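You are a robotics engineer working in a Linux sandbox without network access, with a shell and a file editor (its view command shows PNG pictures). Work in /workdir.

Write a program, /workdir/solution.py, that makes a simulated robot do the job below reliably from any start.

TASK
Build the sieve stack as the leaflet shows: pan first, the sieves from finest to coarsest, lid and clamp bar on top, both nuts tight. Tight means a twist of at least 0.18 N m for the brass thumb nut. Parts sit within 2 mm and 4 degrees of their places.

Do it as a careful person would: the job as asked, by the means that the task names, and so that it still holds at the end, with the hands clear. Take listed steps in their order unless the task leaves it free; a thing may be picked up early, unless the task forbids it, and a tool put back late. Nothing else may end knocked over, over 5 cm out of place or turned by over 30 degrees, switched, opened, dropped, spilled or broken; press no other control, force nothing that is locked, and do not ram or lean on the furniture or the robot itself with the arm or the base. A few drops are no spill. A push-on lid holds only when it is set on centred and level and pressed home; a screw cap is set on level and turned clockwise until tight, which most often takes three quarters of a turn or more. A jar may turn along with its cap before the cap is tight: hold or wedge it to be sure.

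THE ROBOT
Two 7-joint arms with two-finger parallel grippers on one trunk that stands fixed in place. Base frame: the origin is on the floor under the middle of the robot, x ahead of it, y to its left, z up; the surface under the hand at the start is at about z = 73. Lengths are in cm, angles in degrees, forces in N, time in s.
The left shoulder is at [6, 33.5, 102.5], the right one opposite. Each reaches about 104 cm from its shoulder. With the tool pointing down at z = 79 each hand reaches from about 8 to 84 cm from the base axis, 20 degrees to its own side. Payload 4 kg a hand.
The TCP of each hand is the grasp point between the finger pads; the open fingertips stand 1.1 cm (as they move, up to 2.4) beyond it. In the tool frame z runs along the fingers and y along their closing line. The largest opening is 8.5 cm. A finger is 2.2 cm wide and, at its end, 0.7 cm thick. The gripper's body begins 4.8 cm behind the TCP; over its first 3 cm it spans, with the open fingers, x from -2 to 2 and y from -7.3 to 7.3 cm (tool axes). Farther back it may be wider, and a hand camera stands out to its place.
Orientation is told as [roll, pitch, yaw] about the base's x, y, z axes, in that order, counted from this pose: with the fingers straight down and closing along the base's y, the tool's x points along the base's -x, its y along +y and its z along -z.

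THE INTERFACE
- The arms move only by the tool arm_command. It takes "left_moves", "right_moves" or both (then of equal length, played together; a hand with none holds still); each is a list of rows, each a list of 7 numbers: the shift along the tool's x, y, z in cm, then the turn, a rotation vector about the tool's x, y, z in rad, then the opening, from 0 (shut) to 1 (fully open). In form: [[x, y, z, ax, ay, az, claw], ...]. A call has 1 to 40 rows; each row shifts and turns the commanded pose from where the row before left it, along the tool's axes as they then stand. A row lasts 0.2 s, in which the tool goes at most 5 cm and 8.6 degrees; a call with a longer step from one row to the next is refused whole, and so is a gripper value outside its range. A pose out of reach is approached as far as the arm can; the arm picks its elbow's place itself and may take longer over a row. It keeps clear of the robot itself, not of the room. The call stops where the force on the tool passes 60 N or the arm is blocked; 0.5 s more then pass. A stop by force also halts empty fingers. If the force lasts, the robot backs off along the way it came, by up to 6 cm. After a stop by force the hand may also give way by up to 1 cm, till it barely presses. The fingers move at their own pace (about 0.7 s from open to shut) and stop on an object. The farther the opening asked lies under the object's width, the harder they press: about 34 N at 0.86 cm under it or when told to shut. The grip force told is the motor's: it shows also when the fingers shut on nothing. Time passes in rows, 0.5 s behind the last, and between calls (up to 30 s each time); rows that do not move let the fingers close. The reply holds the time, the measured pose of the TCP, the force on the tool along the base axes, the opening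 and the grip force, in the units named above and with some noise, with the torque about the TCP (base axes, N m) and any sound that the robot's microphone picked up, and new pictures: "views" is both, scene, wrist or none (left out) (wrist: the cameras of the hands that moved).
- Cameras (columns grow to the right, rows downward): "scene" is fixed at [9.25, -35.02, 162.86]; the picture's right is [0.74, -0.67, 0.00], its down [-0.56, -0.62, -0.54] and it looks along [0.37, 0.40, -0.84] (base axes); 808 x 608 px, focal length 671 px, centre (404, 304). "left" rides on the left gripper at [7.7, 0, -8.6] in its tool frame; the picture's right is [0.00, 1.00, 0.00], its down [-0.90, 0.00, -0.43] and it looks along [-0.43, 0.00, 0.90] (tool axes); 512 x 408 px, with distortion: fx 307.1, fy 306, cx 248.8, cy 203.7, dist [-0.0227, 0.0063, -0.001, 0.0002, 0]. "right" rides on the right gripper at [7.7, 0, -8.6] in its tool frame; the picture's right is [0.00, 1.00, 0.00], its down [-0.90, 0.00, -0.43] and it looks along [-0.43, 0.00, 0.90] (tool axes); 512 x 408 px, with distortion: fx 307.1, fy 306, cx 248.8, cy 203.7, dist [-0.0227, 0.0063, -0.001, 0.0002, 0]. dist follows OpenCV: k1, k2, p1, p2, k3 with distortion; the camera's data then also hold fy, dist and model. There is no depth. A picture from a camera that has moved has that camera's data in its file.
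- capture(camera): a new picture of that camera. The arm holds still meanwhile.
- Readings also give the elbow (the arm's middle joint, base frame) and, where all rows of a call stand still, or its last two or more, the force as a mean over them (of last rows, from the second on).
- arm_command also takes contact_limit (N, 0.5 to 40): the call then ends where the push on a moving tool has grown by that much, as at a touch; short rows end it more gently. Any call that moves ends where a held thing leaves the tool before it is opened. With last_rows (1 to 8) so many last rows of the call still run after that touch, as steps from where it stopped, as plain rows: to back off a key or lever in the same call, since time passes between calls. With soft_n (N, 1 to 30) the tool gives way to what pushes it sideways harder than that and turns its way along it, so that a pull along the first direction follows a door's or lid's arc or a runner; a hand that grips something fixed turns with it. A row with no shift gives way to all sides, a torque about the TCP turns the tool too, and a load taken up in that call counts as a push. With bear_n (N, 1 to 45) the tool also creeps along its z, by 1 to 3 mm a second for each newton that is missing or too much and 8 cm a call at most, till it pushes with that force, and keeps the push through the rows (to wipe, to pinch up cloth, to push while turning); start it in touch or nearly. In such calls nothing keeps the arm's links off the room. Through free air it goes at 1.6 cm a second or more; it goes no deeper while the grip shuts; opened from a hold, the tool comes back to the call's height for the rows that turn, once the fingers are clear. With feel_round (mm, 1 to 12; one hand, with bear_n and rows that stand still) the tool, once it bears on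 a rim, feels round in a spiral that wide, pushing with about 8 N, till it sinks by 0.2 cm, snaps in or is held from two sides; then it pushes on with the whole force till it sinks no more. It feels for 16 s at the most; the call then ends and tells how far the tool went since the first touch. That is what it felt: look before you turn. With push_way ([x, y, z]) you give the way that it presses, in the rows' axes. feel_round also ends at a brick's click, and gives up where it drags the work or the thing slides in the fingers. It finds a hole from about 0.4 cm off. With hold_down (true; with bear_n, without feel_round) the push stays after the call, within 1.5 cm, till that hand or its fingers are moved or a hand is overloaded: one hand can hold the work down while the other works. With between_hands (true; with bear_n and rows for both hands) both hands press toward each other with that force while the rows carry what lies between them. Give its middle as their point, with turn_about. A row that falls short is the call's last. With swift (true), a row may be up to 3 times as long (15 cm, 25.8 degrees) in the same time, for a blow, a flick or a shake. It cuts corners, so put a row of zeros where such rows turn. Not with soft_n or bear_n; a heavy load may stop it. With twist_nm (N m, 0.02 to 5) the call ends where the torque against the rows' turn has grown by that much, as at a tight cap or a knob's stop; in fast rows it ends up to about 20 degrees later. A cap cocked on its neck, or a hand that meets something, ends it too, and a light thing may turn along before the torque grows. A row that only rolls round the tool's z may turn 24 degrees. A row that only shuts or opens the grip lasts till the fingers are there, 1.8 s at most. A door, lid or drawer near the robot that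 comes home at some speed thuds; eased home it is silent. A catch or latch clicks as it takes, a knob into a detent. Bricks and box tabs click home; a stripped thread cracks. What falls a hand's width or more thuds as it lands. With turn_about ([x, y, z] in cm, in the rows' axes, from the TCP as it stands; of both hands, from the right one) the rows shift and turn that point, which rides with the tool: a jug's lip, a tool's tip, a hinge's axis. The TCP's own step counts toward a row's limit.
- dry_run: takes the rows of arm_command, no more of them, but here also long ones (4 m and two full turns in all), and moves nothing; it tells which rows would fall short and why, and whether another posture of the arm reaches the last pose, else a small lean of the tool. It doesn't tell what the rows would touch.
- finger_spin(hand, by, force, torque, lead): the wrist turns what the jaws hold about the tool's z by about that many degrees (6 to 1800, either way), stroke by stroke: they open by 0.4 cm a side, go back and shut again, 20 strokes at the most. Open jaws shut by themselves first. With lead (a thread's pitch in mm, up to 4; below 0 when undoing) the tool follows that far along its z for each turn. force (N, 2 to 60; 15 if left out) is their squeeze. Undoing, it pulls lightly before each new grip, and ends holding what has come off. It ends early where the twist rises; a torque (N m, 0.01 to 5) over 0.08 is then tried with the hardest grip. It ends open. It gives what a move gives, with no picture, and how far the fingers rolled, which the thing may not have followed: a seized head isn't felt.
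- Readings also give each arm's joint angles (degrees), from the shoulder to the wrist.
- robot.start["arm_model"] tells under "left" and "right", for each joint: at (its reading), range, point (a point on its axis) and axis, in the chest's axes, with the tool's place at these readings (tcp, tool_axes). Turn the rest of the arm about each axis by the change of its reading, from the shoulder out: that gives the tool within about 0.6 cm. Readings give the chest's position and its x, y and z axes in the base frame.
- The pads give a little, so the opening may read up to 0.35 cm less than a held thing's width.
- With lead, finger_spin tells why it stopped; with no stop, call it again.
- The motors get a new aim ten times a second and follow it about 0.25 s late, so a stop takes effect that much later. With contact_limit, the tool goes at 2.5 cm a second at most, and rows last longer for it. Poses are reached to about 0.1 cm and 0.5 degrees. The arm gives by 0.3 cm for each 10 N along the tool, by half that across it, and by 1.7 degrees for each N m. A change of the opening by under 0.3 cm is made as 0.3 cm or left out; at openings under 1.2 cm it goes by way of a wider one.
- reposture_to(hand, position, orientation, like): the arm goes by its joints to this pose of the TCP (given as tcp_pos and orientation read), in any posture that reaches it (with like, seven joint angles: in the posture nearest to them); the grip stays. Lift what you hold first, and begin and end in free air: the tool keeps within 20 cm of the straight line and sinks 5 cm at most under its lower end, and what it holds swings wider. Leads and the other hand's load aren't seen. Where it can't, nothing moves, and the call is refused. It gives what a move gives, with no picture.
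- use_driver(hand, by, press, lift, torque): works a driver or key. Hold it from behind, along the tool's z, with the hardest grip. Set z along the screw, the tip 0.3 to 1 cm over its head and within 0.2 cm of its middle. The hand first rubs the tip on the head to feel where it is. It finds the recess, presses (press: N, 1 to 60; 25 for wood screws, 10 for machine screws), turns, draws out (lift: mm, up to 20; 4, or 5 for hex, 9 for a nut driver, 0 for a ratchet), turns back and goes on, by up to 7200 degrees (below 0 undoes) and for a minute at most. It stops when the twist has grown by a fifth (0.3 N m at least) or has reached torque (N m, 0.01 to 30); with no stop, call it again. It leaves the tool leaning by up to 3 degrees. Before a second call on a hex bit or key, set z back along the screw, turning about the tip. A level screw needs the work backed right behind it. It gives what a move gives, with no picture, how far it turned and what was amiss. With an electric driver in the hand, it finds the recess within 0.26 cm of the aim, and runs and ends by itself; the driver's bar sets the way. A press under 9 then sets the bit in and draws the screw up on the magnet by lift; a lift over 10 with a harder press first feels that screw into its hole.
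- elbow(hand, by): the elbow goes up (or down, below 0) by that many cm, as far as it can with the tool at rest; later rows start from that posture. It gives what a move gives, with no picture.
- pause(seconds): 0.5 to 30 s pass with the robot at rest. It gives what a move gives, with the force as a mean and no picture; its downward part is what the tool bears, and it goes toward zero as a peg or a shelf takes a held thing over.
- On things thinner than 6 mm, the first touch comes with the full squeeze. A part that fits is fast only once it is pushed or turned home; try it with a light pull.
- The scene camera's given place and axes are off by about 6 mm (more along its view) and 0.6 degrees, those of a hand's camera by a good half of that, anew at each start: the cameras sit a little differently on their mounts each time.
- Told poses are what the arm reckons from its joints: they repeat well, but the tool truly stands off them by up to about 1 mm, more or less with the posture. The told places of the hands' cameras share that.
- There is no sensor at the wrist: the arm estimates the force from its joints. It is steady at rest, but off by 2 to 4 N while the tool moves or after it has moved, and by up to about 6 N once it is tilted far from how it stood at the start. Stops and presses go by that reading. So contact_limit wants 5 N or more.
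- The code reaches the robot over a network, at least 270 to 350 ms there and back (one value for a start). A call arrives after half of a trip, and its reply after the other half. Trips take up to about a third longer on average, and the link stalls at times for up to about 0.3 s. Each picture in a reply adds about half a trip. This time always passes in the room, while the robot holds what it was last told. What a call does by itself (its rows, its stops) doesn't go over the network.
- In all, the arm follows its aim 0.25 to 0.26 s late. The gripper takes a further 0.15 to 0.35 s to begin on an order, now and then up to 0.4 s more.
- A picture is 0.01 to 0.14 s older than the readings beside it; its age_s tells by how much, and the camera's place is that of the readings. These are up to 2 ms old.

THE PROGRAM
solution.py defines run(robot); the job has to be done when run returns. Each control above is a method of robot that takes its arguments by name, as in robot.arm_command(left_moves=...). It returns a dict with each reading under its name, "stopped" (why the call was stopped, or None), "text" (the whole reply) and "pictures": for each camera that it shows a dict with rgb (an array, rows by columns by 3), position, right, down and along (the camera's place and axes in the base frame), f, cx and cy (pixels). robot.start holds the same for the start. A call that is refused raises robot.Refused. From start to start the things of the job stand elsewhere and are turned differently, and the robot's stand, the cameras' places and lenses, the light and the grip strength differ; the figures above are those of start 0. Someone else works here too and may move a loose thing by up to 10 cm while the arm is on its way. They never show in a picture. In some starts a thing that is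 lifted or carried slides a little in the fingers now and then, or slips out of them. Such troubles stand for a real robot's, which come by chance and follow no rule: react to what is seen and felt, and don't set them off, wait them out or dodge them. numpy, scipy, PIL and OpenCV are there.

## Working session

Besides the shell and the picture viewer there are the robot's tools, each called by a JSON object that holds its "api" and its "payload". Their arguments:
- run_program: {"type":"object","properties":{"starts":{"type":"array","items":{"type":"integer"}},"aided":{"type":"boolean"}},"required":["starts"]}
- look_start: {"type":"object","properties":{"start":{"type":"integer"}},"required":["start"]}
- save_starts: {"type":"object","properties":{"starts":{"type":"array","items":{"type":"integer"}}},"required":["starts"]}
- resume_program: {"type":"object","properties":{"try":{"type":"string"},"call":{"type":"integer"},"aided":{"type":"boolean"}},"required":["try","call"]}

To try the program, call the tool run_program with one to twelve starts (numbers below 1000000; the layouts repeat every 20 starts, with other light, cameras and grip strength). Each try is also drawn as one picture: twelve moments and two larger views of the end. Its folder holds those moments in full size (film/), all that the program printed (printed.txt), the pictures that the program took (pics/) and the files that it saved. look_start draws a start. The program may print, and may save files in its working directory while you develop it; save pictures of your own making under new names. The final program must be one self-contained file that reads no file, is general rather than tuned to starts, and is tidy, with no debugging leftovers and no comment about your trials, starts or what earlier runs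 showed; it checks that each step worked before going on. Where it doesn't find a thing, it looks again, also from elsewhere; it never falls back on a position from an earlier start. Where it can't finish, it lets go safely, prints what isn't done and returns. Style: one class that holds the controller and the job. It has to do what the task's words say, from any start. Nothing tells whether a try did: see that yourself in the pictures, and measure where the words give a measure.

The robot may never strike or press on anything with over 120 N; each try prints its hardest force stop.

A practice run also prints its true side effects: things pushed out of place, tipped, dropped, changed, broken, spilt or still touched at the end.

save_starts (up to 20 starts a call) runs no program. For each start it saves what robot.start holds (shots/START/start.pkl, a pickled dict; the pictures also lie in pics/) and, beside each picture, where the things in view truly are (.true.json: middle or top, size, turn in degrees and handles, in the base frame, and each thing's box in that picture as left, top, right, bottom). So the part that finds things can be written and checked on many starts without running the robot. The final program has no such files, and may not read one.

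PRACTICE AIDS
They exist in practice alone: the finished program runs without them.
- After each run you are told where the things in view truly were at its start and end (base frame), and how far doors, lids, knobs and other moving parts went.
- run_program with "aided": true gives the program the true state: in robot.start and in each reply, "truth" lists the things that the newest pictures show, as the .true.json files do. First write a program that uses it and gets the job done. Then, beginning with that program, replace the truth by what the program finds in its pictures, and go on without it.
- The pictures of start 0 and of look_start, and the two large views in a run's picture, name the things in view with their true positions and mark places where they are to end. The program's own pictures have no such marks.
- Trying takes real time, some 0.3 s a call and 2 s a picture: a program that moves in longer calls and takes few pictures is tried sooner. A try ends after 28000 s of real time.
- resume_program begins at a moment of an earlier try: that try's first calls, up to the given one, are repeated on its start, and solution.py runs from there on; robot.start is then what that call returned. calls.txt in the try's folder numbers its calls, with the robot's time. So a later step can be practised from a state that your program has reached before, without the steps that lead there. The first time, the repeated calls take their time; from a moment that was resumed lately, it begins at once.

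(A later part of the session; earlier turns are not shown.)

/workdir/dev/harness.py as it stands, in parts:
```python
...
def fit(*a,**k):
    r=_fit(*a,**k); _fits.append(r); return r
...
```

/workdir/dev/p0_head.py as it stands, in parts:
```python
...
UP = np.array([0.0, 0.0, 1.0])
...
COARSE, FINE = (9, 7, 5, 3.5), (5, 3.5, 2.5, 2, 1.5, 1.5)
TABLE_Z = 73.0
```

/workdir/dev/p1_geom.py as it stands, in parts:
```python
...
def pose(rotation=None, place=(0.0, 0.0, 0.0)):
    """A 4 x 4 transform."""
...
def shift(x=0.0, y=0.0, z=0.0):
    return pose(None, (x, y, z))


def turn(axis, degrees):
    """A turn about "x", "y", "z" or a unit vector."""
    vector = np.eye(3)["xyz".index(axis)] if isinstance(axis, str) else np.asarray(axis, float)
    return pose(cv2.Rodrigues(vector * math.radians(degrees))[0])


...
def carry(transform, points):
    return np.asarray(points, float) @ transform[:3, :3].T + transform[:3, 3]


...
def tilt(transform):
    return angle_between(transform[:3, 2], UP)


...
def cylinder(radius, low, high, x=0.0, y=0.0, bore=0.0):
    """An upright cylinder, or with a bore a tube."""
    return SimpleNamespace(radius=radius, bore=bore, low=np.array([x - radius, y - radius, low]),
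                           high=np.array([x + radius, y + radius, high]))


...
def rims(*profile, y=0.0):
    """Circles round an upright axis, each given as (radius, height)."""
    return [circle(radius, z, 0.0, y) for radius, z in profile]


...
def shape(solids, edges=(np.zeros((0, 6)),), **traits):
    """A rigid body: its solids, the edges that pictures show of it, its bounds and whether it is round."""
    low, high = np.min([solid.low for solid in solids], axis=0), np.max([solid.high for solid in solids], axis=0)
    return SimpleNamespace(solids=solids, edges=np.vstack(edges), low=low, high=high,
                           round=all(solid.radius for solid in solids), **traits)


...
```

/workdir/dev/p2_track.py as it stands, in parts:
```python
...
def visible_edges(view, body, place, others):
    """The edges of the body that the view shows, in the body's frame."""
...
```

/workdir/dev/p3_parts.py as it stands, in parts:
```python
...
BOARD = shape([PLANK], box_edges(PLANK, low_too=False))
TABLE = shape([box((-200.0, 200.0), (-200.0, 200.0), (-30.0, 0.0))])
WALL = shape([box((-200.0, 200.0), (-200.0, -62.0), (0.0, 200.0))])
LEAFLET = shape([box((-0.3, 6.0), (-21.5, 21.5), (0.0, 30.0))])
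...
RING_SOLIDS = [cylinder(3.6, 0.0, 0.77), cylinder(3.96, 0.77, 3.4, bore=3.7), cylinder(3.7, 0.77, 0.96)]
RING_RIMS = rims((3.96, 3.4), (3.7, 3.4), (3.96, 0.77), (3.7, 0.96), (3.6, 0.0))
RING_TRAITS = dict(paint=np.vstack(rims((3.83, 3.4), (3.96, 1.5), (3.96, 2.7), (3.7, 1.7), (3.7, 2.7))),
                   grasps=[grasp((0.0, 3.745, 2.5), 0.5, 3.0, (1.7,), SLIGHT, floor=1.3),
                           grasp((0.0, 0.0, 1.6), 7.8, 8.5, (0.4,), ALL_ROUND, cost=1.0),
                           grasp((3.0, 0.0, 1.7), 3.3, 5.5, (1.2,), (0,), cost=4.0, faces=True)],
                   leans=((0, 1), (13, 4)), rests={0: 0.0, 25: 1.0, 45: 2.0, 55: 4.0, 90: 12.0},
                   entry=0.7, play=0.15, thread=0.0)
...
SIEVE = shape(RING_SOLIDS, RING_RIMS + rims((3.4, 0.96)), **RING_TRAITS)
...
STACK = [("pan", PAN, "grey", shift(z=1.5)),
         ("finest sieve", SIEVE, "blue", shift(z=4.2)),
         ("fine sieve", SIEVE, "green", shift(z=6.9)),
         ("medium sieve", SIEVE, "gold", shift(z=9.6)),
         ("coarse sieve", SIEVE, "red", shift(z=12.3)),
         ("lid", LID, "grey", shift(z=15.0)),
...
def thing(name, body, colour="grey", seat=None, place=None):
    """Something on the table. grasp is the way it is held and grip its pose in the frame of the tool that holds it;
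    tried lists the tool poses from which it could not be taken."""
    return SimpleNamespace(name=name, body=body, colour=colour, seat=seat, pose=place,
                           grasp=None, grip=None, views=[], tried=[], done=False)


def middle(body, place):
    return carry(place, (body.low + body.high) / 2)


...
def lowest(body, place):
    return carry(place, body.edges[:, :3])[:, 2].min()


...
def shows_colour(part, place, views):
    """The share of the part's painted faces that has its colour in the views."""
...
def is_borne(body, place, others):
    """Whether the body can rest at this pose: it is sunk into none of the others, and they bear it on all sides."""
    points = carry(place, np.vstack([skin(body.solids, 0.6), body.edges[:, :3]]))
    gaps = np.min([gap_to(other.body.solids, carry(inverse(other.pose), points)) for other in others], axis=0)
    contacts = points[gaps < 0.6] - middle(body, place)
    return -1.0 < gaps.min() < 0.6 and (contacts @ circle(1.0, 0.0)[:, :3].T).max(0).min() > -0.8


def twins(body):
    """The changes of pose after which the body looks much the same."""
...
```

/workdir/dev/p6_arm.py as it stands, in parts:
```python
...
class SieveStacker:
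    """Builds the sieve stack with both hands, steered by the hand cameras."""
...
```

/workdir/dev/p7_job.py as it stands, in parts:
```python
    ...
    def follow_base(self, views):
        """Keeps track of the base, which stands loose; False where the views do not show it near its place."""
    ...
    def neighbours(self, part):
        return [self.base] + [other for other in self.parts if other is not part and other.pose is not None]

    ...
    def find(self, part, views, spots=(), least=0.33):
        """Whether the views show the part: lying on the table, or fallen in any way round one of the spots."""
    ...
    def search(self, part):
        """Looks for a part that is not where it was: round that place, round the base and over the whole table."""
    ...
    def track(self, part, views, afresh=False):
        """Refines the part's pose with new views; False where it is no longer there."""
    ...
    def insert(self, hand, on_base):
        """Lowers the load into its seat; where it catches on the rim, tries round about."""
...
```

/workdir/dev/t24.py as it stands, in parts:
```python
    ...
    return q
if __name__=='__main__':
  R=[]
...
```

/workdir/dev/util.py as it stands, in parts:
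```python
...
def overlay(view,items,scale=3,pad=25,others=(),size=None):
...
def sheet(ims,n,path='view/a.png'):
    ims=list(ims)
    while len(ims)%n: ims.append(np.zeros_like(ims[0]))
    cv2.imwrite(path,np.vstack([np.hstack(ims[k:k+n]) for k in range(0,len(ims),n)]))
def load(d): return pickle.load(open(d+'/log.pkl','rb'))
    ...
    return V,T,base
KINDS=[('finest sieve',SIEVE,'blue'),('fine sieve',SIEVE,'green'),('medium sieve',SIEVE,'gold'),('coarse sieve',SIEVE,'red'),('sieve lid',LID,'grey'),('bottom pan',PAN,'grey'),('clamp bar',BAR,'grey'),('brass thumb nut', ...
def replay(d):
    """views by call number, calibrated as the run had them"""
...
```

```bash
cd /workdir && cat > dev/t32.py <<'EOF'
from util import *
def world(d,call):
    log,V,base=replay(d); K=pickle.load(open(f'{d}/known{call}.pkl','rb'))
    P=[thing(*e) for e in STACK]
    for p in P: p.pose,p.done=K[p.name]
    base.pose=K['base'][0]
    fixed=[thing('table',TABLE,place=shift(z=TABLE_Z)),thing('board',BOARD,place=K['board'][0]),thing('wall',WALL,place=K['board'][0]@shift(-3))]
    if K['leaflet'][0] is not None: fixed.append(thing('leaflet',LEAFLET,place=K['leaflet'][0]))
    return log,V,base,P,fixed
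if __name__=='__main__':
    d='/workdir/runs/018_start47'; log,V,base,P,fixed=world(d,177)
    views=[V[i] for i in range(178,188) if i in V]; part=P[4]; others=[base]+[p for p in P if p is not part]
    c=base.pose[:3,3]+(15.27,1.04,2.0); R=[]
    for lean in (158,22):
        G=[shift(*(c-(0,0,.6*(lean<90))))@turn('z',h)@turn('y',lean)@shift(*-middle(SIEVE,np.eye(4))) for h in range(0,360,30)]
        F=[fit(SIEVE,g,views[:3],others,COARSE+FINE) for g in G]; F=[f for f in F if (tilt(f[0])>90)==(lean>90)]
        pl,sc=max(F,key=lambda f:f[1]); n=sum(len(visible_edges(v,SIEVE,pl,others)) for v in views[:3]); R.append(pl)
        print(lean,middle(SIEVE,pl)-base.pose[:3,3],tilt(pl),sc,n,(sc-.25)*n,'lowest',lowest(SIEVE,pl),is_borne(SIEVE,pl,others+fixed[:2]),[round(fit(SIEVE,pl,[v],others,(1.5,))[1],2) for v in views])
    sheet([overlay(v,[(SIEVE,pl)],others=others,size=(330,330)) for pl in R for v in views[:4]],4)
EOF
cd dev && python3 t32.py; ls /workdir/view | head; cd ..
```

```text
158 [15.23   1.091  1.966] 155.2954886055816 0.5714866351843613 413 132.77398033114122 lowest 72.76732027089857 True [0.63, 0.64, 0.52, 0.43, 0.39]
22 [14.996  1.064  1.746] 20.406784756674732 0.4970890352549176 641 158.3840715984022 lowest 72.89794638224534 True [0.51, 0.46, 0.53, 0.37, 0.36]
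a.png
b.png
leaf.png
m0.png
m12.png
m16.png
m4.png
m8.png
```

```bash
cd /workdir && mkdir -p dev/view && python3 - <<'EOF'
import sys; sys.path.insert(0,'dev'); sys.argv=['x']
exec(open('dev/t32.py').read().replace("if __name__=='__main__':","if True:"))
EOF
```

```text
158 [15.23   1.091  1.966] 155.2954886055816 0.5714866351843613 413 132.77398033114122 lowest 72.76732027089857 True [0.63, 0.64, 0.52, 0.43, 0.39]
22 [14.996  1.064  1.746] 20.406784756674732 0.4970890352549176 641 158.3840715984022 lowest 72.89794638224534 True [0.51, 0.46, 0.53, 0.37, 0.36]
```

View /workdir/view/a.png

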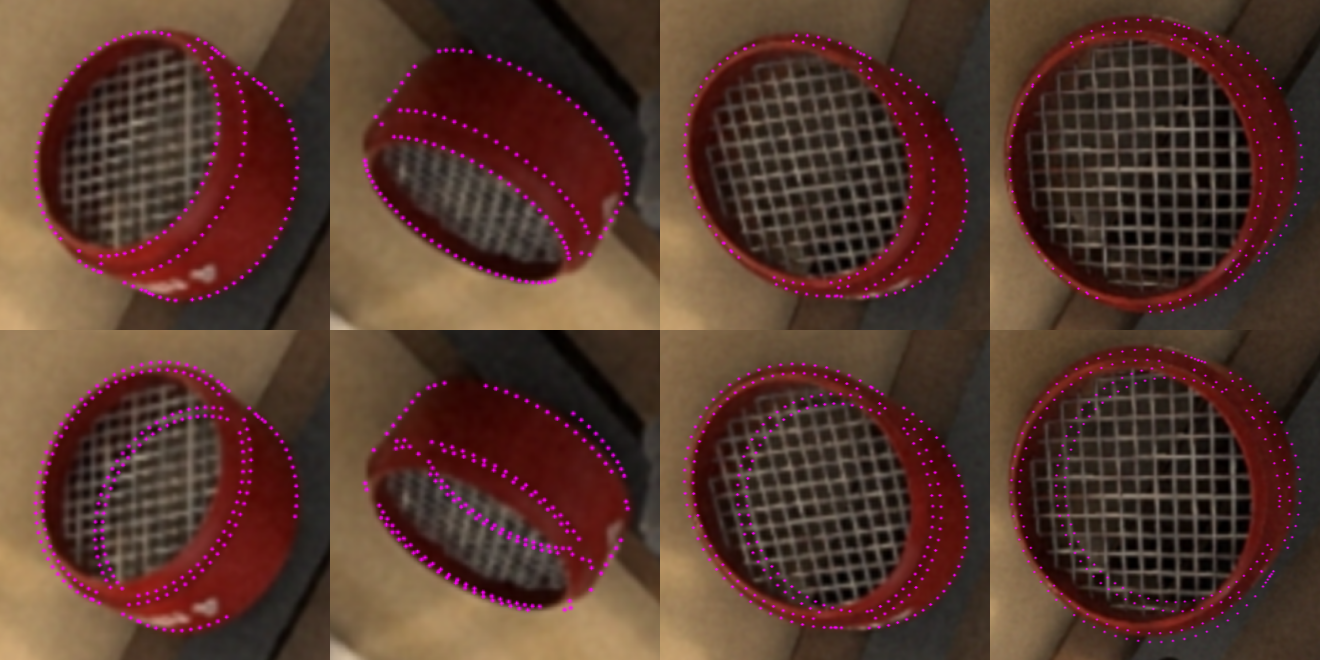

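```bash
cd /workdir && cat dev/t18.py | head -50; nproc; grep -n "def shape" -A22 dev/p1_geom.py; grep -n "def cylinder" -A4 dev/p1_geom.py; grep -c SCENE runs/01[458]_*/trace.txt | tr '\n' ' '
```

```text
from util import *
import re
cv2.setNumThreads(1)
KEY={'pan':'bottom pan','lid':'sieve lid','left nut':'brass thumb nut','right nut':'brass thumb nut'}
def from_truth(t,body):
    """pose from truth; tilted ones are only approximate"""
    return shift(*t['centre'])@turn('z',t['yaw'])@shift(*-middle(body,np.eye(4)))
def case(d,c,n=2):
    log,V,base=replay(d); st=[t for t in log[c][3]['truth']]
    name=[l[1][1] for l in log[:c] if l[1] and l[1][1]][-1]
    views=[V[i] for i in V if i>c][:n]
    tb=[t for t in st if 'base' in t['name']][0]; b0=[t for i in V if V[i].truth for t in V[i].truth if 'base' in t['name']][0]
    off=base.pose[:3,3]-[*tb['centre'][:2],74]; off[2]=0
    base.pose=fit(BASE,base.pose,views,(),COARSE+FINE,RESTING)[0]
    parts=[thing(*e) for e in STACK]; others=[base]; T={}
    for t in st+[t for v in views for t in v.truth]: T[t['name'],tuple(np.round(np.array(t['centre'])/3)) if 'nut' in t['name'] else 0]=t
    part=[p for p in parts if p.name==name][0]; mine=[]
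    for (nm,_),t in T.items():
        ps=[p for p in parts if KEY.get(p.name,p.name)==nm]
        if not ps: continue
        if nm==KEY.get(name,name) and not('nut' in nm and t['centre'][2]>93): mine.append(t); continue
        o=thing(nm,ps[0].body,ps[0].colour,place=shift(*off)@from_truth(t,ps[0].body))
        if t['tilt']>3 or o.body is BAR:
            vs=views_of(o.pose,views,4)
            if vs: o.pose=best_fit(o.body,[shift(*middle(o.body,o.pose))@turn('z',a)@turn('y',t['tilt'])@shift(*-middle(o.body,np.eye(4))) for a in range(0,360,20)],vs)[0]
        others.append(o)
    t=min(mine,key=lambda t:np.linalg.norm(np.array(t['centre'])[:2]-base.pose[:2,3]))
    return part,views,others,np.array(t['centre'])+off,t['tilt']
CASES=[('014',10,93),('014',10,237),('014',11,105),('014',11,139),('014',3,102),('014',5,160),('014',5,441),('014',7,123)]
def one(cs):
    r,s,c=cs; d=f'runs/{r}_start{s}'; log=load(d); c=[i for i in range(c,len(log)) if log[i][0]=='capture'][0]
    part,views,others,tc,tt=case(d,c)
    t0=time.time(); base=others[0]; top=base.pose[:3,3]+[0,0,8]
    F=[f for f in [find_fallen(part,views,others,top,[shift(z=z)@base.pose@part.seat for z in (0,part.body.entry)])] if f]; t1=time.time()
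    F=[f for f in F if is_borne(part.body,f[0],others+[thing('t',TABLE,place=shift(z=73)),thing('b',BOARD,place=base.pose@shift(3))])]
    if not F: return '%d:%d %s none'%(s,c,part.name),np.zeros((300,300,3),np.uint8)
    place,score=max(F,key=lambda f:f[1]); S=[strange_edges(v,part.colour,others) for v in views]
    return '%d:%d %-12s true tilt %3d | n %d fit %.2f err %.2f tilt %.0f col %.2f strange %.2f| %.1fs'%(s,c,part.name,tt,len(F),score,np.linalg.norm(middle(part.body,place)-tc),tilt(place),shows_colour(part,place,views),strange_share(part,place,views,S,others),t1-t0),overlay(views[0],[(part.body,place)],others=others,size=(300,300))
if __name__=='__main__':
    from multiprocessing import Pool
    with Pool(2) as P: R=P.map(one,CASES)
    for r in R: print(r[0])
    sheet([r[1] for r in R],4)
2
119:def shape(solids, edges=(np.zeros((0, 6)),), **traits):
120-    """A rigid body: its solids, the edges that pictures show of it, its bounds and whether it is round."""
121-    low, high = np.min([solid.low for solid in solids], axis=0), np.max([solid.high for solid in solids], axis=0)
122-    return SimpleNamespace(solids=solids, edges=np.vstack(edges), low=low, high=high,
123-                           round=all(solid.radius for solid in solids), **traits)
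124-
125-
126-def outline(body, eye):
127-    """The body's edges, with the sides of its cylinders as seen from a point in its frame."""
128-    edges = [body.edges]
129-    for solid in body.solids:
130-        middle = (solid.low[:2] + solid.high[:2]) / 2
131-        distance = np.linalg.norm(eye[:2] - middle)
132-        if solid.radius and distance > 1.2 * solid.radius and solid.high[2] - solid.low[2] > 1.0:
133-            toward, cos = (eye[:2] - middle) / distance, solid.radius / distance
134-            across = np.array([-toward[1], toward[0]]) * math.sqrt(1 - cos * cos)
135-            for side in (across, -across):
136-                x, y = middle + solid.radius * (cos * toward + side)
137-                edges.append(line((x, y, solid.low[2]), (x, y, solid.high[2])))
138-    return np.vstack(edges)
139-
140-
141-def hidden(solids, eye, points, margin):
64:def cylinder(radius, low, high, x=0.0, y=0.0, bore=0.0):
65-    """An upright cylinder, or with a bore a tube."""
66-    return SimpleNamespace(radius=radius, bore=bore, low=np.array([x - radius, y - radius, low]),
67-                           high=np.array([x + radius, y + radius, high]))
68-
runs/014_start1/trace.txt:1 runs/014_start10/trace.txt:6 runs/014_start11/trace.txt:2 runs/014_start12/trace.txt:0 runs/014_start13/trace.txt:2 runs/014_start14/trace.txt:4 runs/014_start2/trace.txt:2 runs/014_start3/trace.txt:2 runs/014_start5/trace.txt:13 runs/014_start6/trace.txt:2 runs/014_start7/trace.txt:4 runs/014_start9/trace.txt:4 runs/015_start20/trace.txt:6 runs/015_start21/trace.txt:9 runs/015_start22/trace.txt:7 runs/015_start23/trace.txt:1 runs/015_start24/trace.txt:4 runs/015_start25/trace.txt:8 runs/015_start26/trace.txt:4 runs/015_start27/trace.txt:12 runs/015_start28/trace.txt:2 runs/015_start29/trace.txt:6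 runs/015_start30/trace.txt:9 runs/015_start31/trace.txt:14 runs/018_start41/trace.txt:9 runs/018_start43/trace.txt:5 runs/018_start45/trace.txt:15 runs/018_start46/trace.txt:13 runs/018_start47/trace.txt:14 runs/018_start48/trace.txt:5 runs/018_start50/trace.txt:5 runs/018_start51/trace.txt:3 runs/018_start53/trace.txt:10 runs/018_start58/trace.txt:7 runs/018_start64/trace.txt:6 runs/018_start69/trace.txt:8 
```

```bash
cd /workdir && cat dev/p4_plan.py
```

```text
# ---------------------------------------------------------------- reach, clearance and routes

SIDE = {"left": 1, "right": -1}
OTHER = {"left": "right", "right": "left"}
UPPER_ARM, FOREARM, HAND_LENGTH = 42.08, 31.44, 30.95
USUAL_SWING, SWING_A_ROW, ELBOW_ROOM = 10.0, 12.0, 4.0
DOWN = turn("y", 180)
HAND_BODY = [cylinder(3.8, -14.0, -10.0), cylinder(4.7, -35.0, -14.0), box((-5.4, -3.0), (-1.5, 1.5), (-12.0, -8.3)),
             box((3.5, 9.8), (-1.25, 1.25), (-12.2, -8.3)), box((3.5, 7.2), (-4.55, 4.55), (-16.5, -14.2))]
IDLE_HAND = shape([cylinder(11.0, -36.0, 3.0)])
COMFORT = 1.5
FLOORS = (5.5, 7.0, 12.0, 17.0, 23.0)
GATES = ([([(x, y), (x, 0.0)], [(x, 0.0)]) for x in (-8.5, 7.0, 9.3, 12.5) for y in (0.0, 11.0, 18.0)]
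         + [([(x, y)], [(x, y), (5.9, 9.0), (5.9, 3.5)][skip:]) for x, y in ((0.0, 12.5), (0.0, 18.0), (7.0, 12.5))
            for skip in (0, 1)]
         + [([(0.0, y)], [(0.0, y)]) for y in (7.0, 12.5, 18.0)])
HOME_Z = TABLE_Z + 33.0


@functools.lru_cache(maxsize=None)
def hand_cloud(width):
    """Points on the hand's surface in the tool's frame."""
    return skin(finger_solids(width) + HAND_BODY)


def shoulder(hand):
    return np.array([6.0, 33.5 * SIDE[hand], 102.5])


def home(hand):
    return shift(42.0, 20.0 * SIDE[hand], HOME_Z) @ turn("z", 25 * SIDE[hand]) @ DOWN


def arm_joints(hand, tools, swing):
    """The wrist and the elbow for each tool pose, with the elbow swung outward from the top by so many degrees."""
    wrist = tools[:, :3, 3] - HAND_LENGTH * tools[:, :3, 2]
    axis, reach = unit(wrist - shoulder(hand)), np.linalg.norm(wrist - shoulder(hand), axis=1, keepdims=True)
    along = (UPPER_ARM ** 2 - FOREARM ** 2 + reach ** 2) / (2 * reach)
    top = unit(UP - axis[:, 2:] * axis) * np.sqrt(np.maximum(UPPER_ARM ** 2 - along ** 2, 0.0))
    angle = np.radians(swing).reshape(-1, 1)
    return wrist, shoulder(hand) + along * axis + np.cos(angle) * top + np.sin(angle) * SIDE[hand] * np.cross(top, axis)


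def elbow_room(hand, tools, swing, obstacles):
    """How far the elbow, swung out so, is from the wall at each tool pose."""
    elbows = arm_joints(hand, tools, swing)[1]
    gaps = [gap_to(WALL.solids, carry(inverse(other.pose), elbows)) for other in obstacles if other.body is WALL]
    return gaps[0] if gaps else np.full(len(tools), np.inf)


def posture(hand, tools):
    """For each tool pose, with the elbow up: how far the wrist is from the shoulder, its bend and its roll."""
    wrist, elbow = arm_joints(hand, tools, USUAL_SWING)
    x, y, z = np.einsum("nij,ni->jn", tools[:, :3, :3], unit(wrist - elbow))
    bend, roll = np.arccos(np.clip(z, -1.0, 1.0)), np.arctan2(y, x)
    return np.linalg.norm(wrist - shoulder(hand), axis=1), np.degrees(bend), np.degrees(roll)


def strain(hand, tools):
    """How awkward each tool pose is for the arm; infinite where it cannot take it."""
    reach, bend, roll = posture(hand, tools)
    cost = ((np.maximum(reach - 68.0, 0) / 2.5) ** 2 + (np.maximum(30.0 - reach, 0) / 2.5) ** 2
            + (np.maximum(bend - 95.0, 0) / 8.0) ** 2 + (np.maximum(np.abs(roll) - 95.0, 0) / 25.0) ** 2)
    return np.where((reach < 72.8) & (reach > 25.5) & (bend < 112.0) & (np.abs(roll) < 155.0), cost, np.inf)


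def turning(hand, start, tools):
    """The cost of rolling the wrist from one tool pose to each of the others."""
    return np.abs(posture(hand, tools)[2] - posture(hand, start[None])[2]) / 200.0


def within_reach(hand, tool):
    """The tool pose, drawn level toward the shoulder as far as the arm needs."""
    line_out = tool[:3, 3] - HAND_LENGTH * tool[:3, 2] - shoulder(hand)
    excess = np.linalg.norm(line_out[:2]) - math.sqrt(max(71.0 ** 2 - line_out[2] ** 2, 0.0))
    return shift(*(-max(excess, 0.0) * unit(line_out[:2]))) @ tool


def clearances(cloud, tools, obstacles):
    """The gap, up to COMFORT, that the cloud keeps from each obstacle at each tool pose."""
    result = np.empty((len(tools), len(obstacles)))
    for index, other in enumerate(obstacles):
        local = (inverse(other.pose) @ tools).astype(np.float32)
        points = local[:, :3, :3] @ cloud.T.astype(np.float32) + local[:, :3, 3:]
        near = np.ones(points[:, 0].shape, bool)
        for axis, (low, high) in enumerate(zip(other.body.low - COMFORT, other.body.high + COMFORT)):
            near &= (points[:, axis] > low) & (points[:, axis] < high)
        gaps = np.full(near.shape, COMFORT)
        gaps[near] = gap_to(other.body.solids, points.transpose(0, 2, 1)[near])
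        result[:, index] = np.minimum(gaps.min(1), COMFORT)
    return result


def awkwardness(hand, stations, cloud, obstacles):
    """The cost of each option; stations lists, for each point of the motion, one tool pose an option."""
    room = np.min([elbow_room(hand, tools, USUAL_SWING, obstacles) for tools in stations], axis=0) - ELBOW_ROOM
    cost = np.max([strain(hand, tools) for tools in stations], axis=0)
    cost += np.where(room > 0.0, (np.maximum(10.0 - room, 0.0) / 4.0) ** 2, np.inf)
    able = np.isfinite(cost)
    if able.any():
        gaps = np.min([clearances(cloud, tools[able], obstacles) for tools in stations], axis=0)
        below = np.array([other.body is TABLE or other.body is BOARD for other in obstacles])
        gaps = np.where(below, np.minimum(4.0 * gaps + 0.3, COMFORT), gaps)
        cost[able] += np.where(gaps.min(1) < 0.1, np.inf, (2.0 * (COMFORT - gaps) ** 2).sum(1))
    return cost


def viewpoint(target, distance, yaw, pitch=0.0, roll=0.0):
    """A tool pose whose camera has the target in plain view, clear of the fingers."""
    rotation = turn("z", yaw) @ turn("y", pitch) @ turn("x", roll) @ DOWN
    spot = CAMERA_MOUNT[:3, 3] + distance * np.array([-0.3, 0.0, 0.954])
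    return shift(*(np.asarray(target) - carry(rotation, spot))) @ rotation


def calibration_poses(hand, centre):
    """Tool poses that show a point from all sides and with the camera turned all ways."""
    side = SIDE[hand]
    over = shift(*centre) @ shift(-5.0, 5.0 * side, 25.0)
    slanted = (27, 150, -20, 0), (30, 100, 0, 20), (27, 60, -20, 0), (30, 60, 20, 0), (30, 30, 0, -20)
    return ([over @ turn("z", side * yaw) @ DOWN for yaw in (30, 90, 150, 210)]
            + [viewpoint(centre + 8.0 * UP, distance, side * yaw, *leans) for distance, yaw, *leans in slanted])


def to_state(tool):
    """A tool pose as place, lean from the vertical and spin, in which routes run straight."""
    lean = align(-UP, tool[:3, 2])
    level = lean.T @ tool @ DOWN
    return np.r_[tool[:3, 3], rotation_vector(lean)[:2], math.atan2(level[1, 0], level[0, 0])]


def from_states(states):
    tools = np.tile(np.eye(4), (len(states), 1, 1))
    lean = Rotation.from_rotvec(np.c_[states[:, 3:5], np.zeros(len(states))])
    tools[:, :3, :3] = (lean * Rotation.from_rotvec(states[:, 5:] * UP)).as_matrix() @ DOWN[:3, :3]
    tools[:, :3, 3] = states[:, :3]
    return tools


def leg(start, end, step, parts=1):
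    """Tool poses from one state to another, so many parts a row."""
    change = end - start
    count = parts * max(1, math.ceil(np.linalg.norm(change[:3]) / step),
                        math.ceil(math.degrees(np.linalg.norm(change[3:5]) + abs(change[5])) / 8.2))
    return from_states(start + change * np.arange(1, count + 1)[:, None] / count)


def straight(start, end, step=4.5):
    """Tool poses, one a row, along the short way between two poses."""
    first, last = to_state(start), to_state(end)
    last[5] -= math.tau * round((last[5] - first[5]) / math.tau)
    return list(leg(first, last, step))


def rolled(tool, degrees, step, about=(0.0, 0.0, 0.0)):
    """Tool poses, one a row, for a roll that is clockwise above zero, about a point in the tool's frame."""
    angles = np.linspace(0.0, degrees, math.ceil(abs(degrees) / step) + 1)
    return [tool @ shift(*about) @ turn("z", angle) @ inverse(shift(*about)) for angle in angles]


def corner_lists(hand, start, goal, cloud, loaded):
    """Ways between two tool poses, each as its corners near the start and near the goal.
    A load may also stay low till it is beside its goal, and rise there."""
    def over(tool, floor):
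        return within_reach(hand, shift(z=max(TABLE_Z + floor - carry(tool, cloud)[:, 2].min(), 0.0)) @ tool)

    for floor, leave, arrive in itertools.product(FLOORS, (0.0, -8.0), (0.0, -8.0)):
        out, gate = shift(leave) @ start, shift(arrive) @ goal
        yield [out, over(out, floor)], [over(gate, floor), gate]
    halt = home(hand)[:3, 3] + 4.0 * UP
    yield [over(start, FLOORS[-1]), shift(*halt)], [shift(*halt), over(goal, FLOORS[-1])]
    side = math.copysign(1.0, start[1, 3] - goal[1, 3])
    for floor, away, (low, high), top in itertools.product(FLOORS[:2], (0.0, 8.0), GATES if loaded else (),
                                                           (0.0, 12.0, FLOORS[-1])):
        lows = [over(shift(x, side * y, -TABLE_Z) @ goal, floor) for x, y in low]
        highs = [over(shift(x, side * y) @ goal, top) for x, y in high + [(0.0, 0.0)]]
        yield [over(start, floor), over(shift(away, side * away) @ start, floor)], lows + highs


def hazard(base, load, tools):
    """How bad it would be to lose the load at each tool pose: the higher the worse, and
    worse again where it would fall onto a post or near the table's edge."""
    x, y, z = (inverse(base) @ tools @ load.grip)[:, :3, 3].T
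    over_post = np.hypot(x, np.abs(y) - POST_Y) < min(load.body.high[0] + 1.0, 5.0)
    return np.maximum(z, 0.0) * (1.0 + 2.0 * over_post + np.clip(-x - 2.0, 0.0, 6.0))


def routes(hand, start, roll, goal, cloud, obstacles, risk=None):
    """Clear ways from a tool pose, at which the wrist has that roll, to another; the cheapest first.
    With a load, risk gives the cost of a row at each tool pose."""
    first, last = to_state(start), to_state(goal)
    rolls = np.unwrap(posture(hand, np.r_[[start], leg(first, last, 3.0)])[2], period=360.0)
    last[5] -= math.tau * round((rolls[-1] + 360.0 * round((roll - rolls[0]) / 360.0)) / 360.0)
    options = {}
    for early, late in corner_lists(hand, start, goal, cloud, risk is not None):
        states = ([first] + [np.r_[tool[:3, 3], first[3:]] for tool in early]
                  + [np.r_[tool[:3, 3], last[3:]] for tool in late] + [last])
        legs = [(a, b) for a, b in zip(states, states[1:]) if np.abs(a - b).max() > 1e-9] or [(first, last)]
        tools = np.concatenate([leg(a, b, 4.5, parts=3) for a, b in legs])
        length = sum(np.linalg.norm((a - b)[:3]) + 2.0 for a, b in legs)
        options[round(length + (risk(tools).sum() / 3 if risk else 0.0), 6)] = legs, tools
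    needed = np.minimum(clearances(cloud, np.array([start, goal]), obstacles).min(0) - 0.1, COMFORT - 0.3)
    room = min(elbow_room(hand, start[None], USUAL_SWING, obstacles)[0] - 0.5, ELBOW_ROOM)
    for cost in sorted(options):
        legs, tools = options[cost]
        if elbow_room(hand, tools, USUAL_SWING, obstacles).min() < room:
            continue
        if all((clearances(cloud, tools[offset::3], obstacles) >= needed).all() for offset in range(3)):
            path = []
            for a, b in legs:
                path += path[-1:] + list(leg(a, b, 4.5))
            yield path


def rows_along(start, tools, width):
    """The rows of arm_command that lead from a tool pose through the others."""
    steps = [inverse(a) @ b for a, b in zip([start] + list(tools), tools)]
    return [np.r_[step[:3, 3], rotation_vector(step), min(width / 8.5, 1.0)].round(6).tolist() for step in steps]
```

```bash
cd /workdir && cat > dev/t33.py <<'EOF'
"""regression of find()+track(afresh) on all recorded searches; usage: t33.py out.pkl [filter]"""
from util import *
import re
cv2.setNumThreads(1)
exec(open(D+'/p6_arm.py').read()+'\n'+open(D+'/p7_job.py').read())
KEY={'pan':'bottom pan','lid':'sieve lid','left nut':'brass thumb nut','right nut':'brass thumb nut'}
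def stacker(d,call,log=None,base=None):
    K=pickle.load(open(f'{d}/known{call}.pkl','rb')); s=SieveStacker(SimpleNamespace(start=log[call-1][3] if 'left_orientation' in log[call-1][3] else log[0][3]))
    for p in s.parts+[s.base,s.board,s.leaflet]: p.pose,p.done=K[p.name]
    s.wall.pose=s.board.pose@shift(-3); return s
def cases(d):
    log,V,base=replay(d); out=[]; seen=[]
    for l in open(d+'/trace.txt'):
        m=re.match(r' *(\d+) +\d+ +SCENE ([a-z ]+) \[',l)
        if not m: continue
        c,name=int(m[1]),m[2]; s=stacker(d,c,log); part=[p for p in s.parts if p.name==name][0]
        idx=[]
        for i in range(c+1,len(log)):
            if log[i][1] and log[i][1][0] in('pick_up','install') or log[i][0]=='capture': break
            if i in V: idx.append(i)
        end=i; idx=idx[:3]
        if len(idx)<2: continue
        views=[V[i] for i in idx]; close=[V[i] for i in range(end-8,end+8) if i in V and i>idx[-1]][:2]
        T=[t for v in views for t in v.truth if t['name']==KEY.get(name,name)]
        tb=[t for v in views for t in v.truth if 'base' in t['name']]
        T=[t for t in T if not any(o is not part and o.pose is not None and o.body is part.body and np.linalg.norm(middle(o.body,o.pose)-t['centre'])<1.5 for o in s.parts)]
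        t=T[0] if T else None
        if t and any(n==name and np.linalg.norm(np.subtract(t['centre'],q))<.25 for n,q in seen): continue
        if t: seen.append((name,t['centre']))
        elif any(n==name and q[0]==0 for n,q in seen): continue
        else: seen.append((name,[0,0,0]))
        top=carry(s.base.pose,UP*max([2.0]+[o.seat[2,3]+1.0 for o in s.parts if o.done]))
        last=top if part.pose is None else np.r_[middle(part.body,part.pose)[:2],TABLE_Z+2.0]
        if np.linalg.norm((last-top)[:2])<13: last=np.r_[(last+top)[:2]/2,top[2]]
        part.pose=None
        if len(sys.argv)>2 and not re.search(sys.argv[2],name): continue
        if np.linalg.norm(last-top)<13: s.follow_base(views)
        ok=s.find(part,views,[last,top])
        out.append((d[-11:].replace('_start',':'),c,name,t and t['tilt'],ok and round(tilt(part.pose)),round(float(np.linalg.norm(middle(part.body,part.pose)-t['centre'])),2) if ok and t else None))
    return out
if __name__=='__main__':
    from multiprocessing import Pool
    with Pool(2) as P: R=sum(P.map(cases,sorted(glob.glob('/workdir/runs/01[58]_*')),1),[])
    pickle.dump(R,open(sys.argv[1],'wb'))
    bad=[r for r in R if (r[3] is None)!=(r[4] is False) or r[3] is not None and (r[5]>.4 or abs(r[3]-r[4])>10 and not(r[2]=='clamp bar' and abs(180-r[3]-r[4])<=10))]
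    print(len(R),'cases',len(bad),'bad')
    for r in bad: print(*r)
EOF
cd dev && time OMP_NUM_THREADS=1 OPENBLAS_NUM_THREADS=1 python3 t33.py cache/f0.pkl
```

```text
151 cases 16 bad
015:25 247 left nut 90 False None
018:41 381 left nut 0 180 0.07
018:45 217 lid 152 143 0.59
018:46 307 right nut 91 6 90.15
018:46 404 right nut 0 False None
018:46 461 right nut 0 False None
018:46 518 right nut 0 False None
018:47 177 coarse sieve 158 24 0.79
018:47 211 coarse sieve 159 16 0.54
018:47 262 coarse sieve 162 13 0.34
018:47 296 coarse sieve 163 16 0.58
018:47 313 coarse sieve 164 6 0.52
018:47 330 coarse sieve 168 11 0.51
018:64 317 left nut 0 180 0.1
018:69 334 left nut 0 177 0.13
018:69 376 right nut 0 180 0.05
real	5m35.965s
user	10m43.367s
sys	0m16.593s
```

```bash
cd /workdir && for a in "41 381" "64 317" "69 334"; do set -- $a; echo "== $1"; awk -v c=$2 '$1>=c-4 && $1<=c+75' runs/018_start$1/trace.txt | grep -E "DROP|SCENE|find|track|plan|release_at T|install" | sed -e 's/  */ /g' -e 's/array//g' | cut -c1-135 | head -13; done
```

```text
== 41
 381 812 SCENE left nut [(([-0.19, 18.88, 1. ]), 0), (([ 7.11, -22.02, 1. ]), 0)]
 387 823 find left nut True 0.66 at [-0.12 18.89 1. ] tilt 180.0 | true [-0.2 18.9 1. ] tilt 0 err [ 0.08 -0.01 -0. ]
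 391 835 track True first 0.50 last 0.62 at [-0.13 18.88 0.93] tilt 0.7 | true [-0.2 18.9 1. ] tilt 0 err [ 0.07 -0.02 -0.07]
 391 835 plan left grasp 0 slant 0 lean 1 
 393 844 track True first 0.61 last 0.62 at [-0.13 18.88 0.94] tilt 0.9 | true [-0.2 18.9 1. ] tilt 0 err [ 0.07 -0.02 -0.06]
 395 847 track True first 0.60 last 0.62 at [-0.14 18.88 0.93] tilt 0.3 | true [-0.2 18.9 1. ] tilt 0 err [ 0.06 -0.02 -0.07]
 405 871 release_at True 0.62 0.65 at [-0.06 6.39 20.5 ] tilt 0.0 | true [ 0. 6.4 20.4] tilt 0 err [-0.06 -0.01 0.1 ]
 405 871 install right nut
 413 884 track True first 0.65 last 0.61 at [ 7.11 -21.96 1. ] tilt 0.0 | true [ 7.1 -22. 1. ] tilt 0 err [ 0.01 0.04 -0. ]
 413 884 plan right grasp 0 slant 0 lean 0 
 415 890 track True first 0.59 last 0.61 at [ 7.11 -21.96 1. ] tilt 0.0 | true [ 7.1 -22. 1. ] tilt 0 err [ 0.01 0.04 -0. ]
 417 894 track True first 0.63 last 0.64 at [ 7.11 -21.96 1. ] tilt 0.0 | true [ 7.1 -22. 1. ] tilt 0 err [ 0.01 0.04 -0. ]
 421 901 INJECTED DROP right nut from [ -0.01 -18.9 12.9 ]
== 64
 317 675 SCENE left nut [(([ 0.63, 14.34, 1. ]), 0), (([ 4.23, -38.06, 0.5 ]), 90)]
 323 687 find left nut True 0.66 at [ 0.58 14.28 1. ] tilt 180.0 | true [ 0.6 14.3 1. ] tilt 0 err [-0.02 -0.02 -0. ]
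 327 700 track True first 0.44 last 0.61 at [ 0.59 14.34 1. ] tilt 0.0 | true [ 0.6 14.3 1. ] tilt 0 err [-0.01 0.04 -0. ]
 327 700 plan left grasp 0 slant 0 lean 0 
 329 709 track True first 0.55 last 0.58 at [ 0.6 14.35 1. ] tilt 0.0 | true [ 0.6 14.3 1. ] tilt 0 err [ 0. 0.05 -0. ]
 331 712 track True first 0.60 last 0.54 at [ 0.61 14.37 0.95] tilt 0.4 | true [ 0.6 14.3 1. ] tilt 0 err [ 0.01 0.07 -0.05]
 341 737 release_at True 0.57 0.60 at [-0.04 6.36 20.5 ] tilt 0.0 | true [ 0. 6.4 20.4] tilt 0 err [-0.04 -0.04 0.1 ]
 341 737 install right nut
 348 748 track True first 0.60 last 0.63 at [ 4.24 -38.15 0.5 ] tilt 90.0 | true [ 4.2 -38.1 0.5] tilt 90 err [ 0.04 -0.05 -0. ]
 348 748 plan right grasp 2 slant 75 lean 15 
 352 754 track True first 0.49 last 0.60 at [ 4.24 -38.15 0.5 ] tilt 90.0 | true [ 4.2 -38.1 0.5] tilt 90 err [ 0.04 -0.05 -0. ]
 354 759 track True first 0.54 last 0.54 at [ 4.24 -38.15 0.5 ] tilt 90.0 | true [ 4.2 -38.1 0.5] tilt 90 err [ 0.04 -0.05 -0. ]
 364 776 SCENE right nut [(([ 0.05, 6.4 , 20.4 ]), 0), (([ 1.85, -23.1 , 1. ]), 0)]
== 69
 334 705 SCENE left nut [(([ 4.04, 24.83, 1. ]), 0), (([ 1.94, -27.07, 1. ]), 0)]
 340 715 find left nut True 0.67 at [ 4.01 24.87 0.89] tilt 177.0 | true [ 4.1 24.9 1. ] tilt 0 err [-0.09 -0.03 -0.11]
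 344 725 track True first 0.46 last 0.63 at [ 3.99 24.84 1. ] tilt 0.0 | true [ 4.1 24.9 1. ] tilt 0 err [-0.11 -0.06 0. ]
 344 725 plan left grasp 0 slant 0 lean 0 
 346 733 track True first 0.62 last 0.62 at [ 3.99 24.84 1. ] tilt 0.0 | true [ 4.1 24.9 1. ] tilt 0 err [-0.11 -0.06 -0. ]
 348 736 track True first 0.58 last 0.60 at [ 3.98 24.85 1. ] tilt 0.0 | true [ 4.1 24.9 1. ] tilt 0 err [-0.12 -0.05 -0. ]
 359 761 release_at True 0.61 0.62 at [-0.06 6.35 20.5 ] tilt 0.0 | true [ 0. 6.4 20.4] tilt 0 err [-0.06 -0.05 0.1 ]
 359 761 install right nut
 365 771 track True first 0.59 last 0.58 at [ 2.03 -26.98 1. ] tilt 0.0 | true [ 2. -27. 1.] tilt 0 err [ 0.03 0.02 -0. ]
 365 771 plan right grasp 0 slant 0 lean 0 
 367 775 track True first 0.57 last 0.58 at [ 2.03 -26.98 1. ] tilt 0.0 | true [ 2. -27. 1.] tilt 0 err [ 0.03 0.02 -0. ]
 369 779 track True first 0.54 last 0.58 at [ 2.04 -26.98 1. ] tilt 0.0 | true [ 2. -27. 1.] tilt 0 err [ 0.04 0.02 -0. ]
 376 789 SCENE right nut [(([ 0. , 6.35, 20.4 ]), 0), (([ 0.2 , -20.35, 1. ]), 0)]
```

```bash
cd /workdir && cat > dev/t34.py <<'EOF'
"""true side vs wrong side of round parts: score, edges, colour"""
from t33 import *
FOOT=shape([cylinder(3.6,0,.77,bore=3.38)]+RING_SOLIDS[1:],RING_RIMS+rims((3.4,.96),(3.38,0.),(3.38,.77)),**RING_TRAITS)
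def cases(d):
    log,V,base=replay(d); out=[]; seen=[]
    for l in open(d+'/trace.txt'):
        m=re.match(r' *(\d+) +\d+ +SCENE ([a-z ]+) \[',l)
        if not m or not re.search('sieve|pan|lid',m[2]): continue
        c,name=int(m[1]),m[2]; s=stacker(d,c,log); part=[p for p in s.parts if p.name==name][0]
        views=[V[i] for i in range(c+1,c+8) if i in V][:3]
        T=[t for v in views for t in v.truth if t['name']==KEY.get(name,name)]
        if not T or len(views)<2: continue
        t=T[0]
        if any(n==name and np.linalg.norm(np.subtract(t['centre'],q))<.25 for n,q in seen): continue
        seen.append((name,t['centre'])); others=s.neighbours(part); row=[d[-11:].replace('_start',':'),c,name,t['tilt']]
        for body in [part.body]+[FOOT]*(part.body is SIEVE):
            part.body=body
            G=[shift(*t['centre'])@turn('z',h)@turn('y',t['tilt'])@shift(*-middle(body,np.eye(4))) for h in range(0,360,30 if t['tilt']%180 else 360)]
            F=[fit(body,g,views,others,COARSE[1:]+FINE) for g in G]; F=[f for f in F if abs(tilt(f[0])-t['tilt'])<8] or F
            good=max(F,key=lambda f:f[1]); res=[]
            for pl,sc in [good]+[fit(body,good[0]@tw,views,others,COARSE[1:]+FINE) for tw in twins(body)]:
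                res.append((sc,sum(len(visible_edges(v,body,pl,others)) for v in views),shows_colour(part,pl,views)))
            row.append(res)
        out.append(row)
    return out
if __name__=='__main__':
    from multiprocessing import Pool
    with Pool(2) as P: R=sum(P.map(cases,sorted(glob.glob('/workdir/runs/01[58]_*')),1),[])
    pickle.dump(R,open('cache/sides.pkl','wb'))
EOF
cd dev && time OMP_NUM_THREADS=1 OPENBLAS_NUM_THREADS=1 python3 t34.py && cat > t35.py <<'EOF'
import pickle,numpy as np
R=pickle.load(open('cache/sides.pkl','rb')); print(len(R))
for v in (4,-1):
  for p in (0,1,2,3):
    M=[]
    for r in R:
        e=[max(s-.25,.001)*n*c**p for s,n,c in r[v]]
        M.append((round(e[0]/max(max(e[1:]),1e-6),2),r[0][4:],r[2][:6],r[3]))
    M.sort(); print('foot' if v<0 else 'old',p,' '.join('%s(%s %s %s)'%m for m in M[:8]))
EOF
python3 t35.py
```

```text
69
old 0 0.47(47 coarse 168) 0.54(47 coarse 163) 0.56(47 coarse 159) 0.57(47 coarse 164) 0.64(47 coarse 162) 0.76(47 coarse 158) 1.42(69 fine s 11) 1.47(25 fine s 90)
old 1 0.45(47 coarse 168) 0.53(47 coarse 159) 0.57(47 coarse 163) 0.57(47 coarse 164) 0.62(47 coarse 162) 0.85(47 coarse 158) 1.35(30 finest 51) 1.43(25 fine s 90)
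old 2 0.42(47 coarse 168) 0.51(47 coarse 159) 0.57(47 coarse 164) 0.59(47 coarse 163) 0.61(47 coarse 162) 0.96(47 coarse 158) 1.24(30 finest 51) 1.27(45 finest 90)
old 3 0.4(47 coarse 168) 0.48(47 coarse 159) 0.57(47 coarse 164) 0.59(47 coarse 162) 0.62(47 coarse 163) 1.08(47 coarse 158) 1.11(45 finest 90) 1.14(30 finest 51)
foot 0 1.0(48 coarse 4) 1.11(47 coarse 168) 1.15(47 coarse 164) 1.24(47 coarse 163) 1.29(47 coarse 162) 1.36(47 coarse 159) 1.38(58 coarse 14) 1.43(30 finest 51)
foot 1 1.14(47 coarse 168) 1.22(47 coarse 164) 1.27(47 coarse 162) 1.3(30 finest 51) 1.31(47 coarse 159) 1.34(47 coarse 163) 1.53(69 medium 0) 1.68(25 fine s 90)
foot 2 1.18(47 coarse 168) 1.19(30 finest 51) 1.24(47 coarse 162) 1.27(47 coarse 159) 1.3(47 coarse 164) 1.44(47 coarse 163) 1.53(69 medium 0) 1.6(25 fine s 90)
foot 3 1.09(30 finest 51) 1.21(47 coarse 168) 1.22(47 coarse 159) 1.22(47 coarse 162) 1.39(47 coarse 164) 1.46(45 finest 90) 1.52(25 fine s 90) 1.53(69 medium 0)
real	0m56.854s
user	1m40.629s
sys	0m4.919s
```

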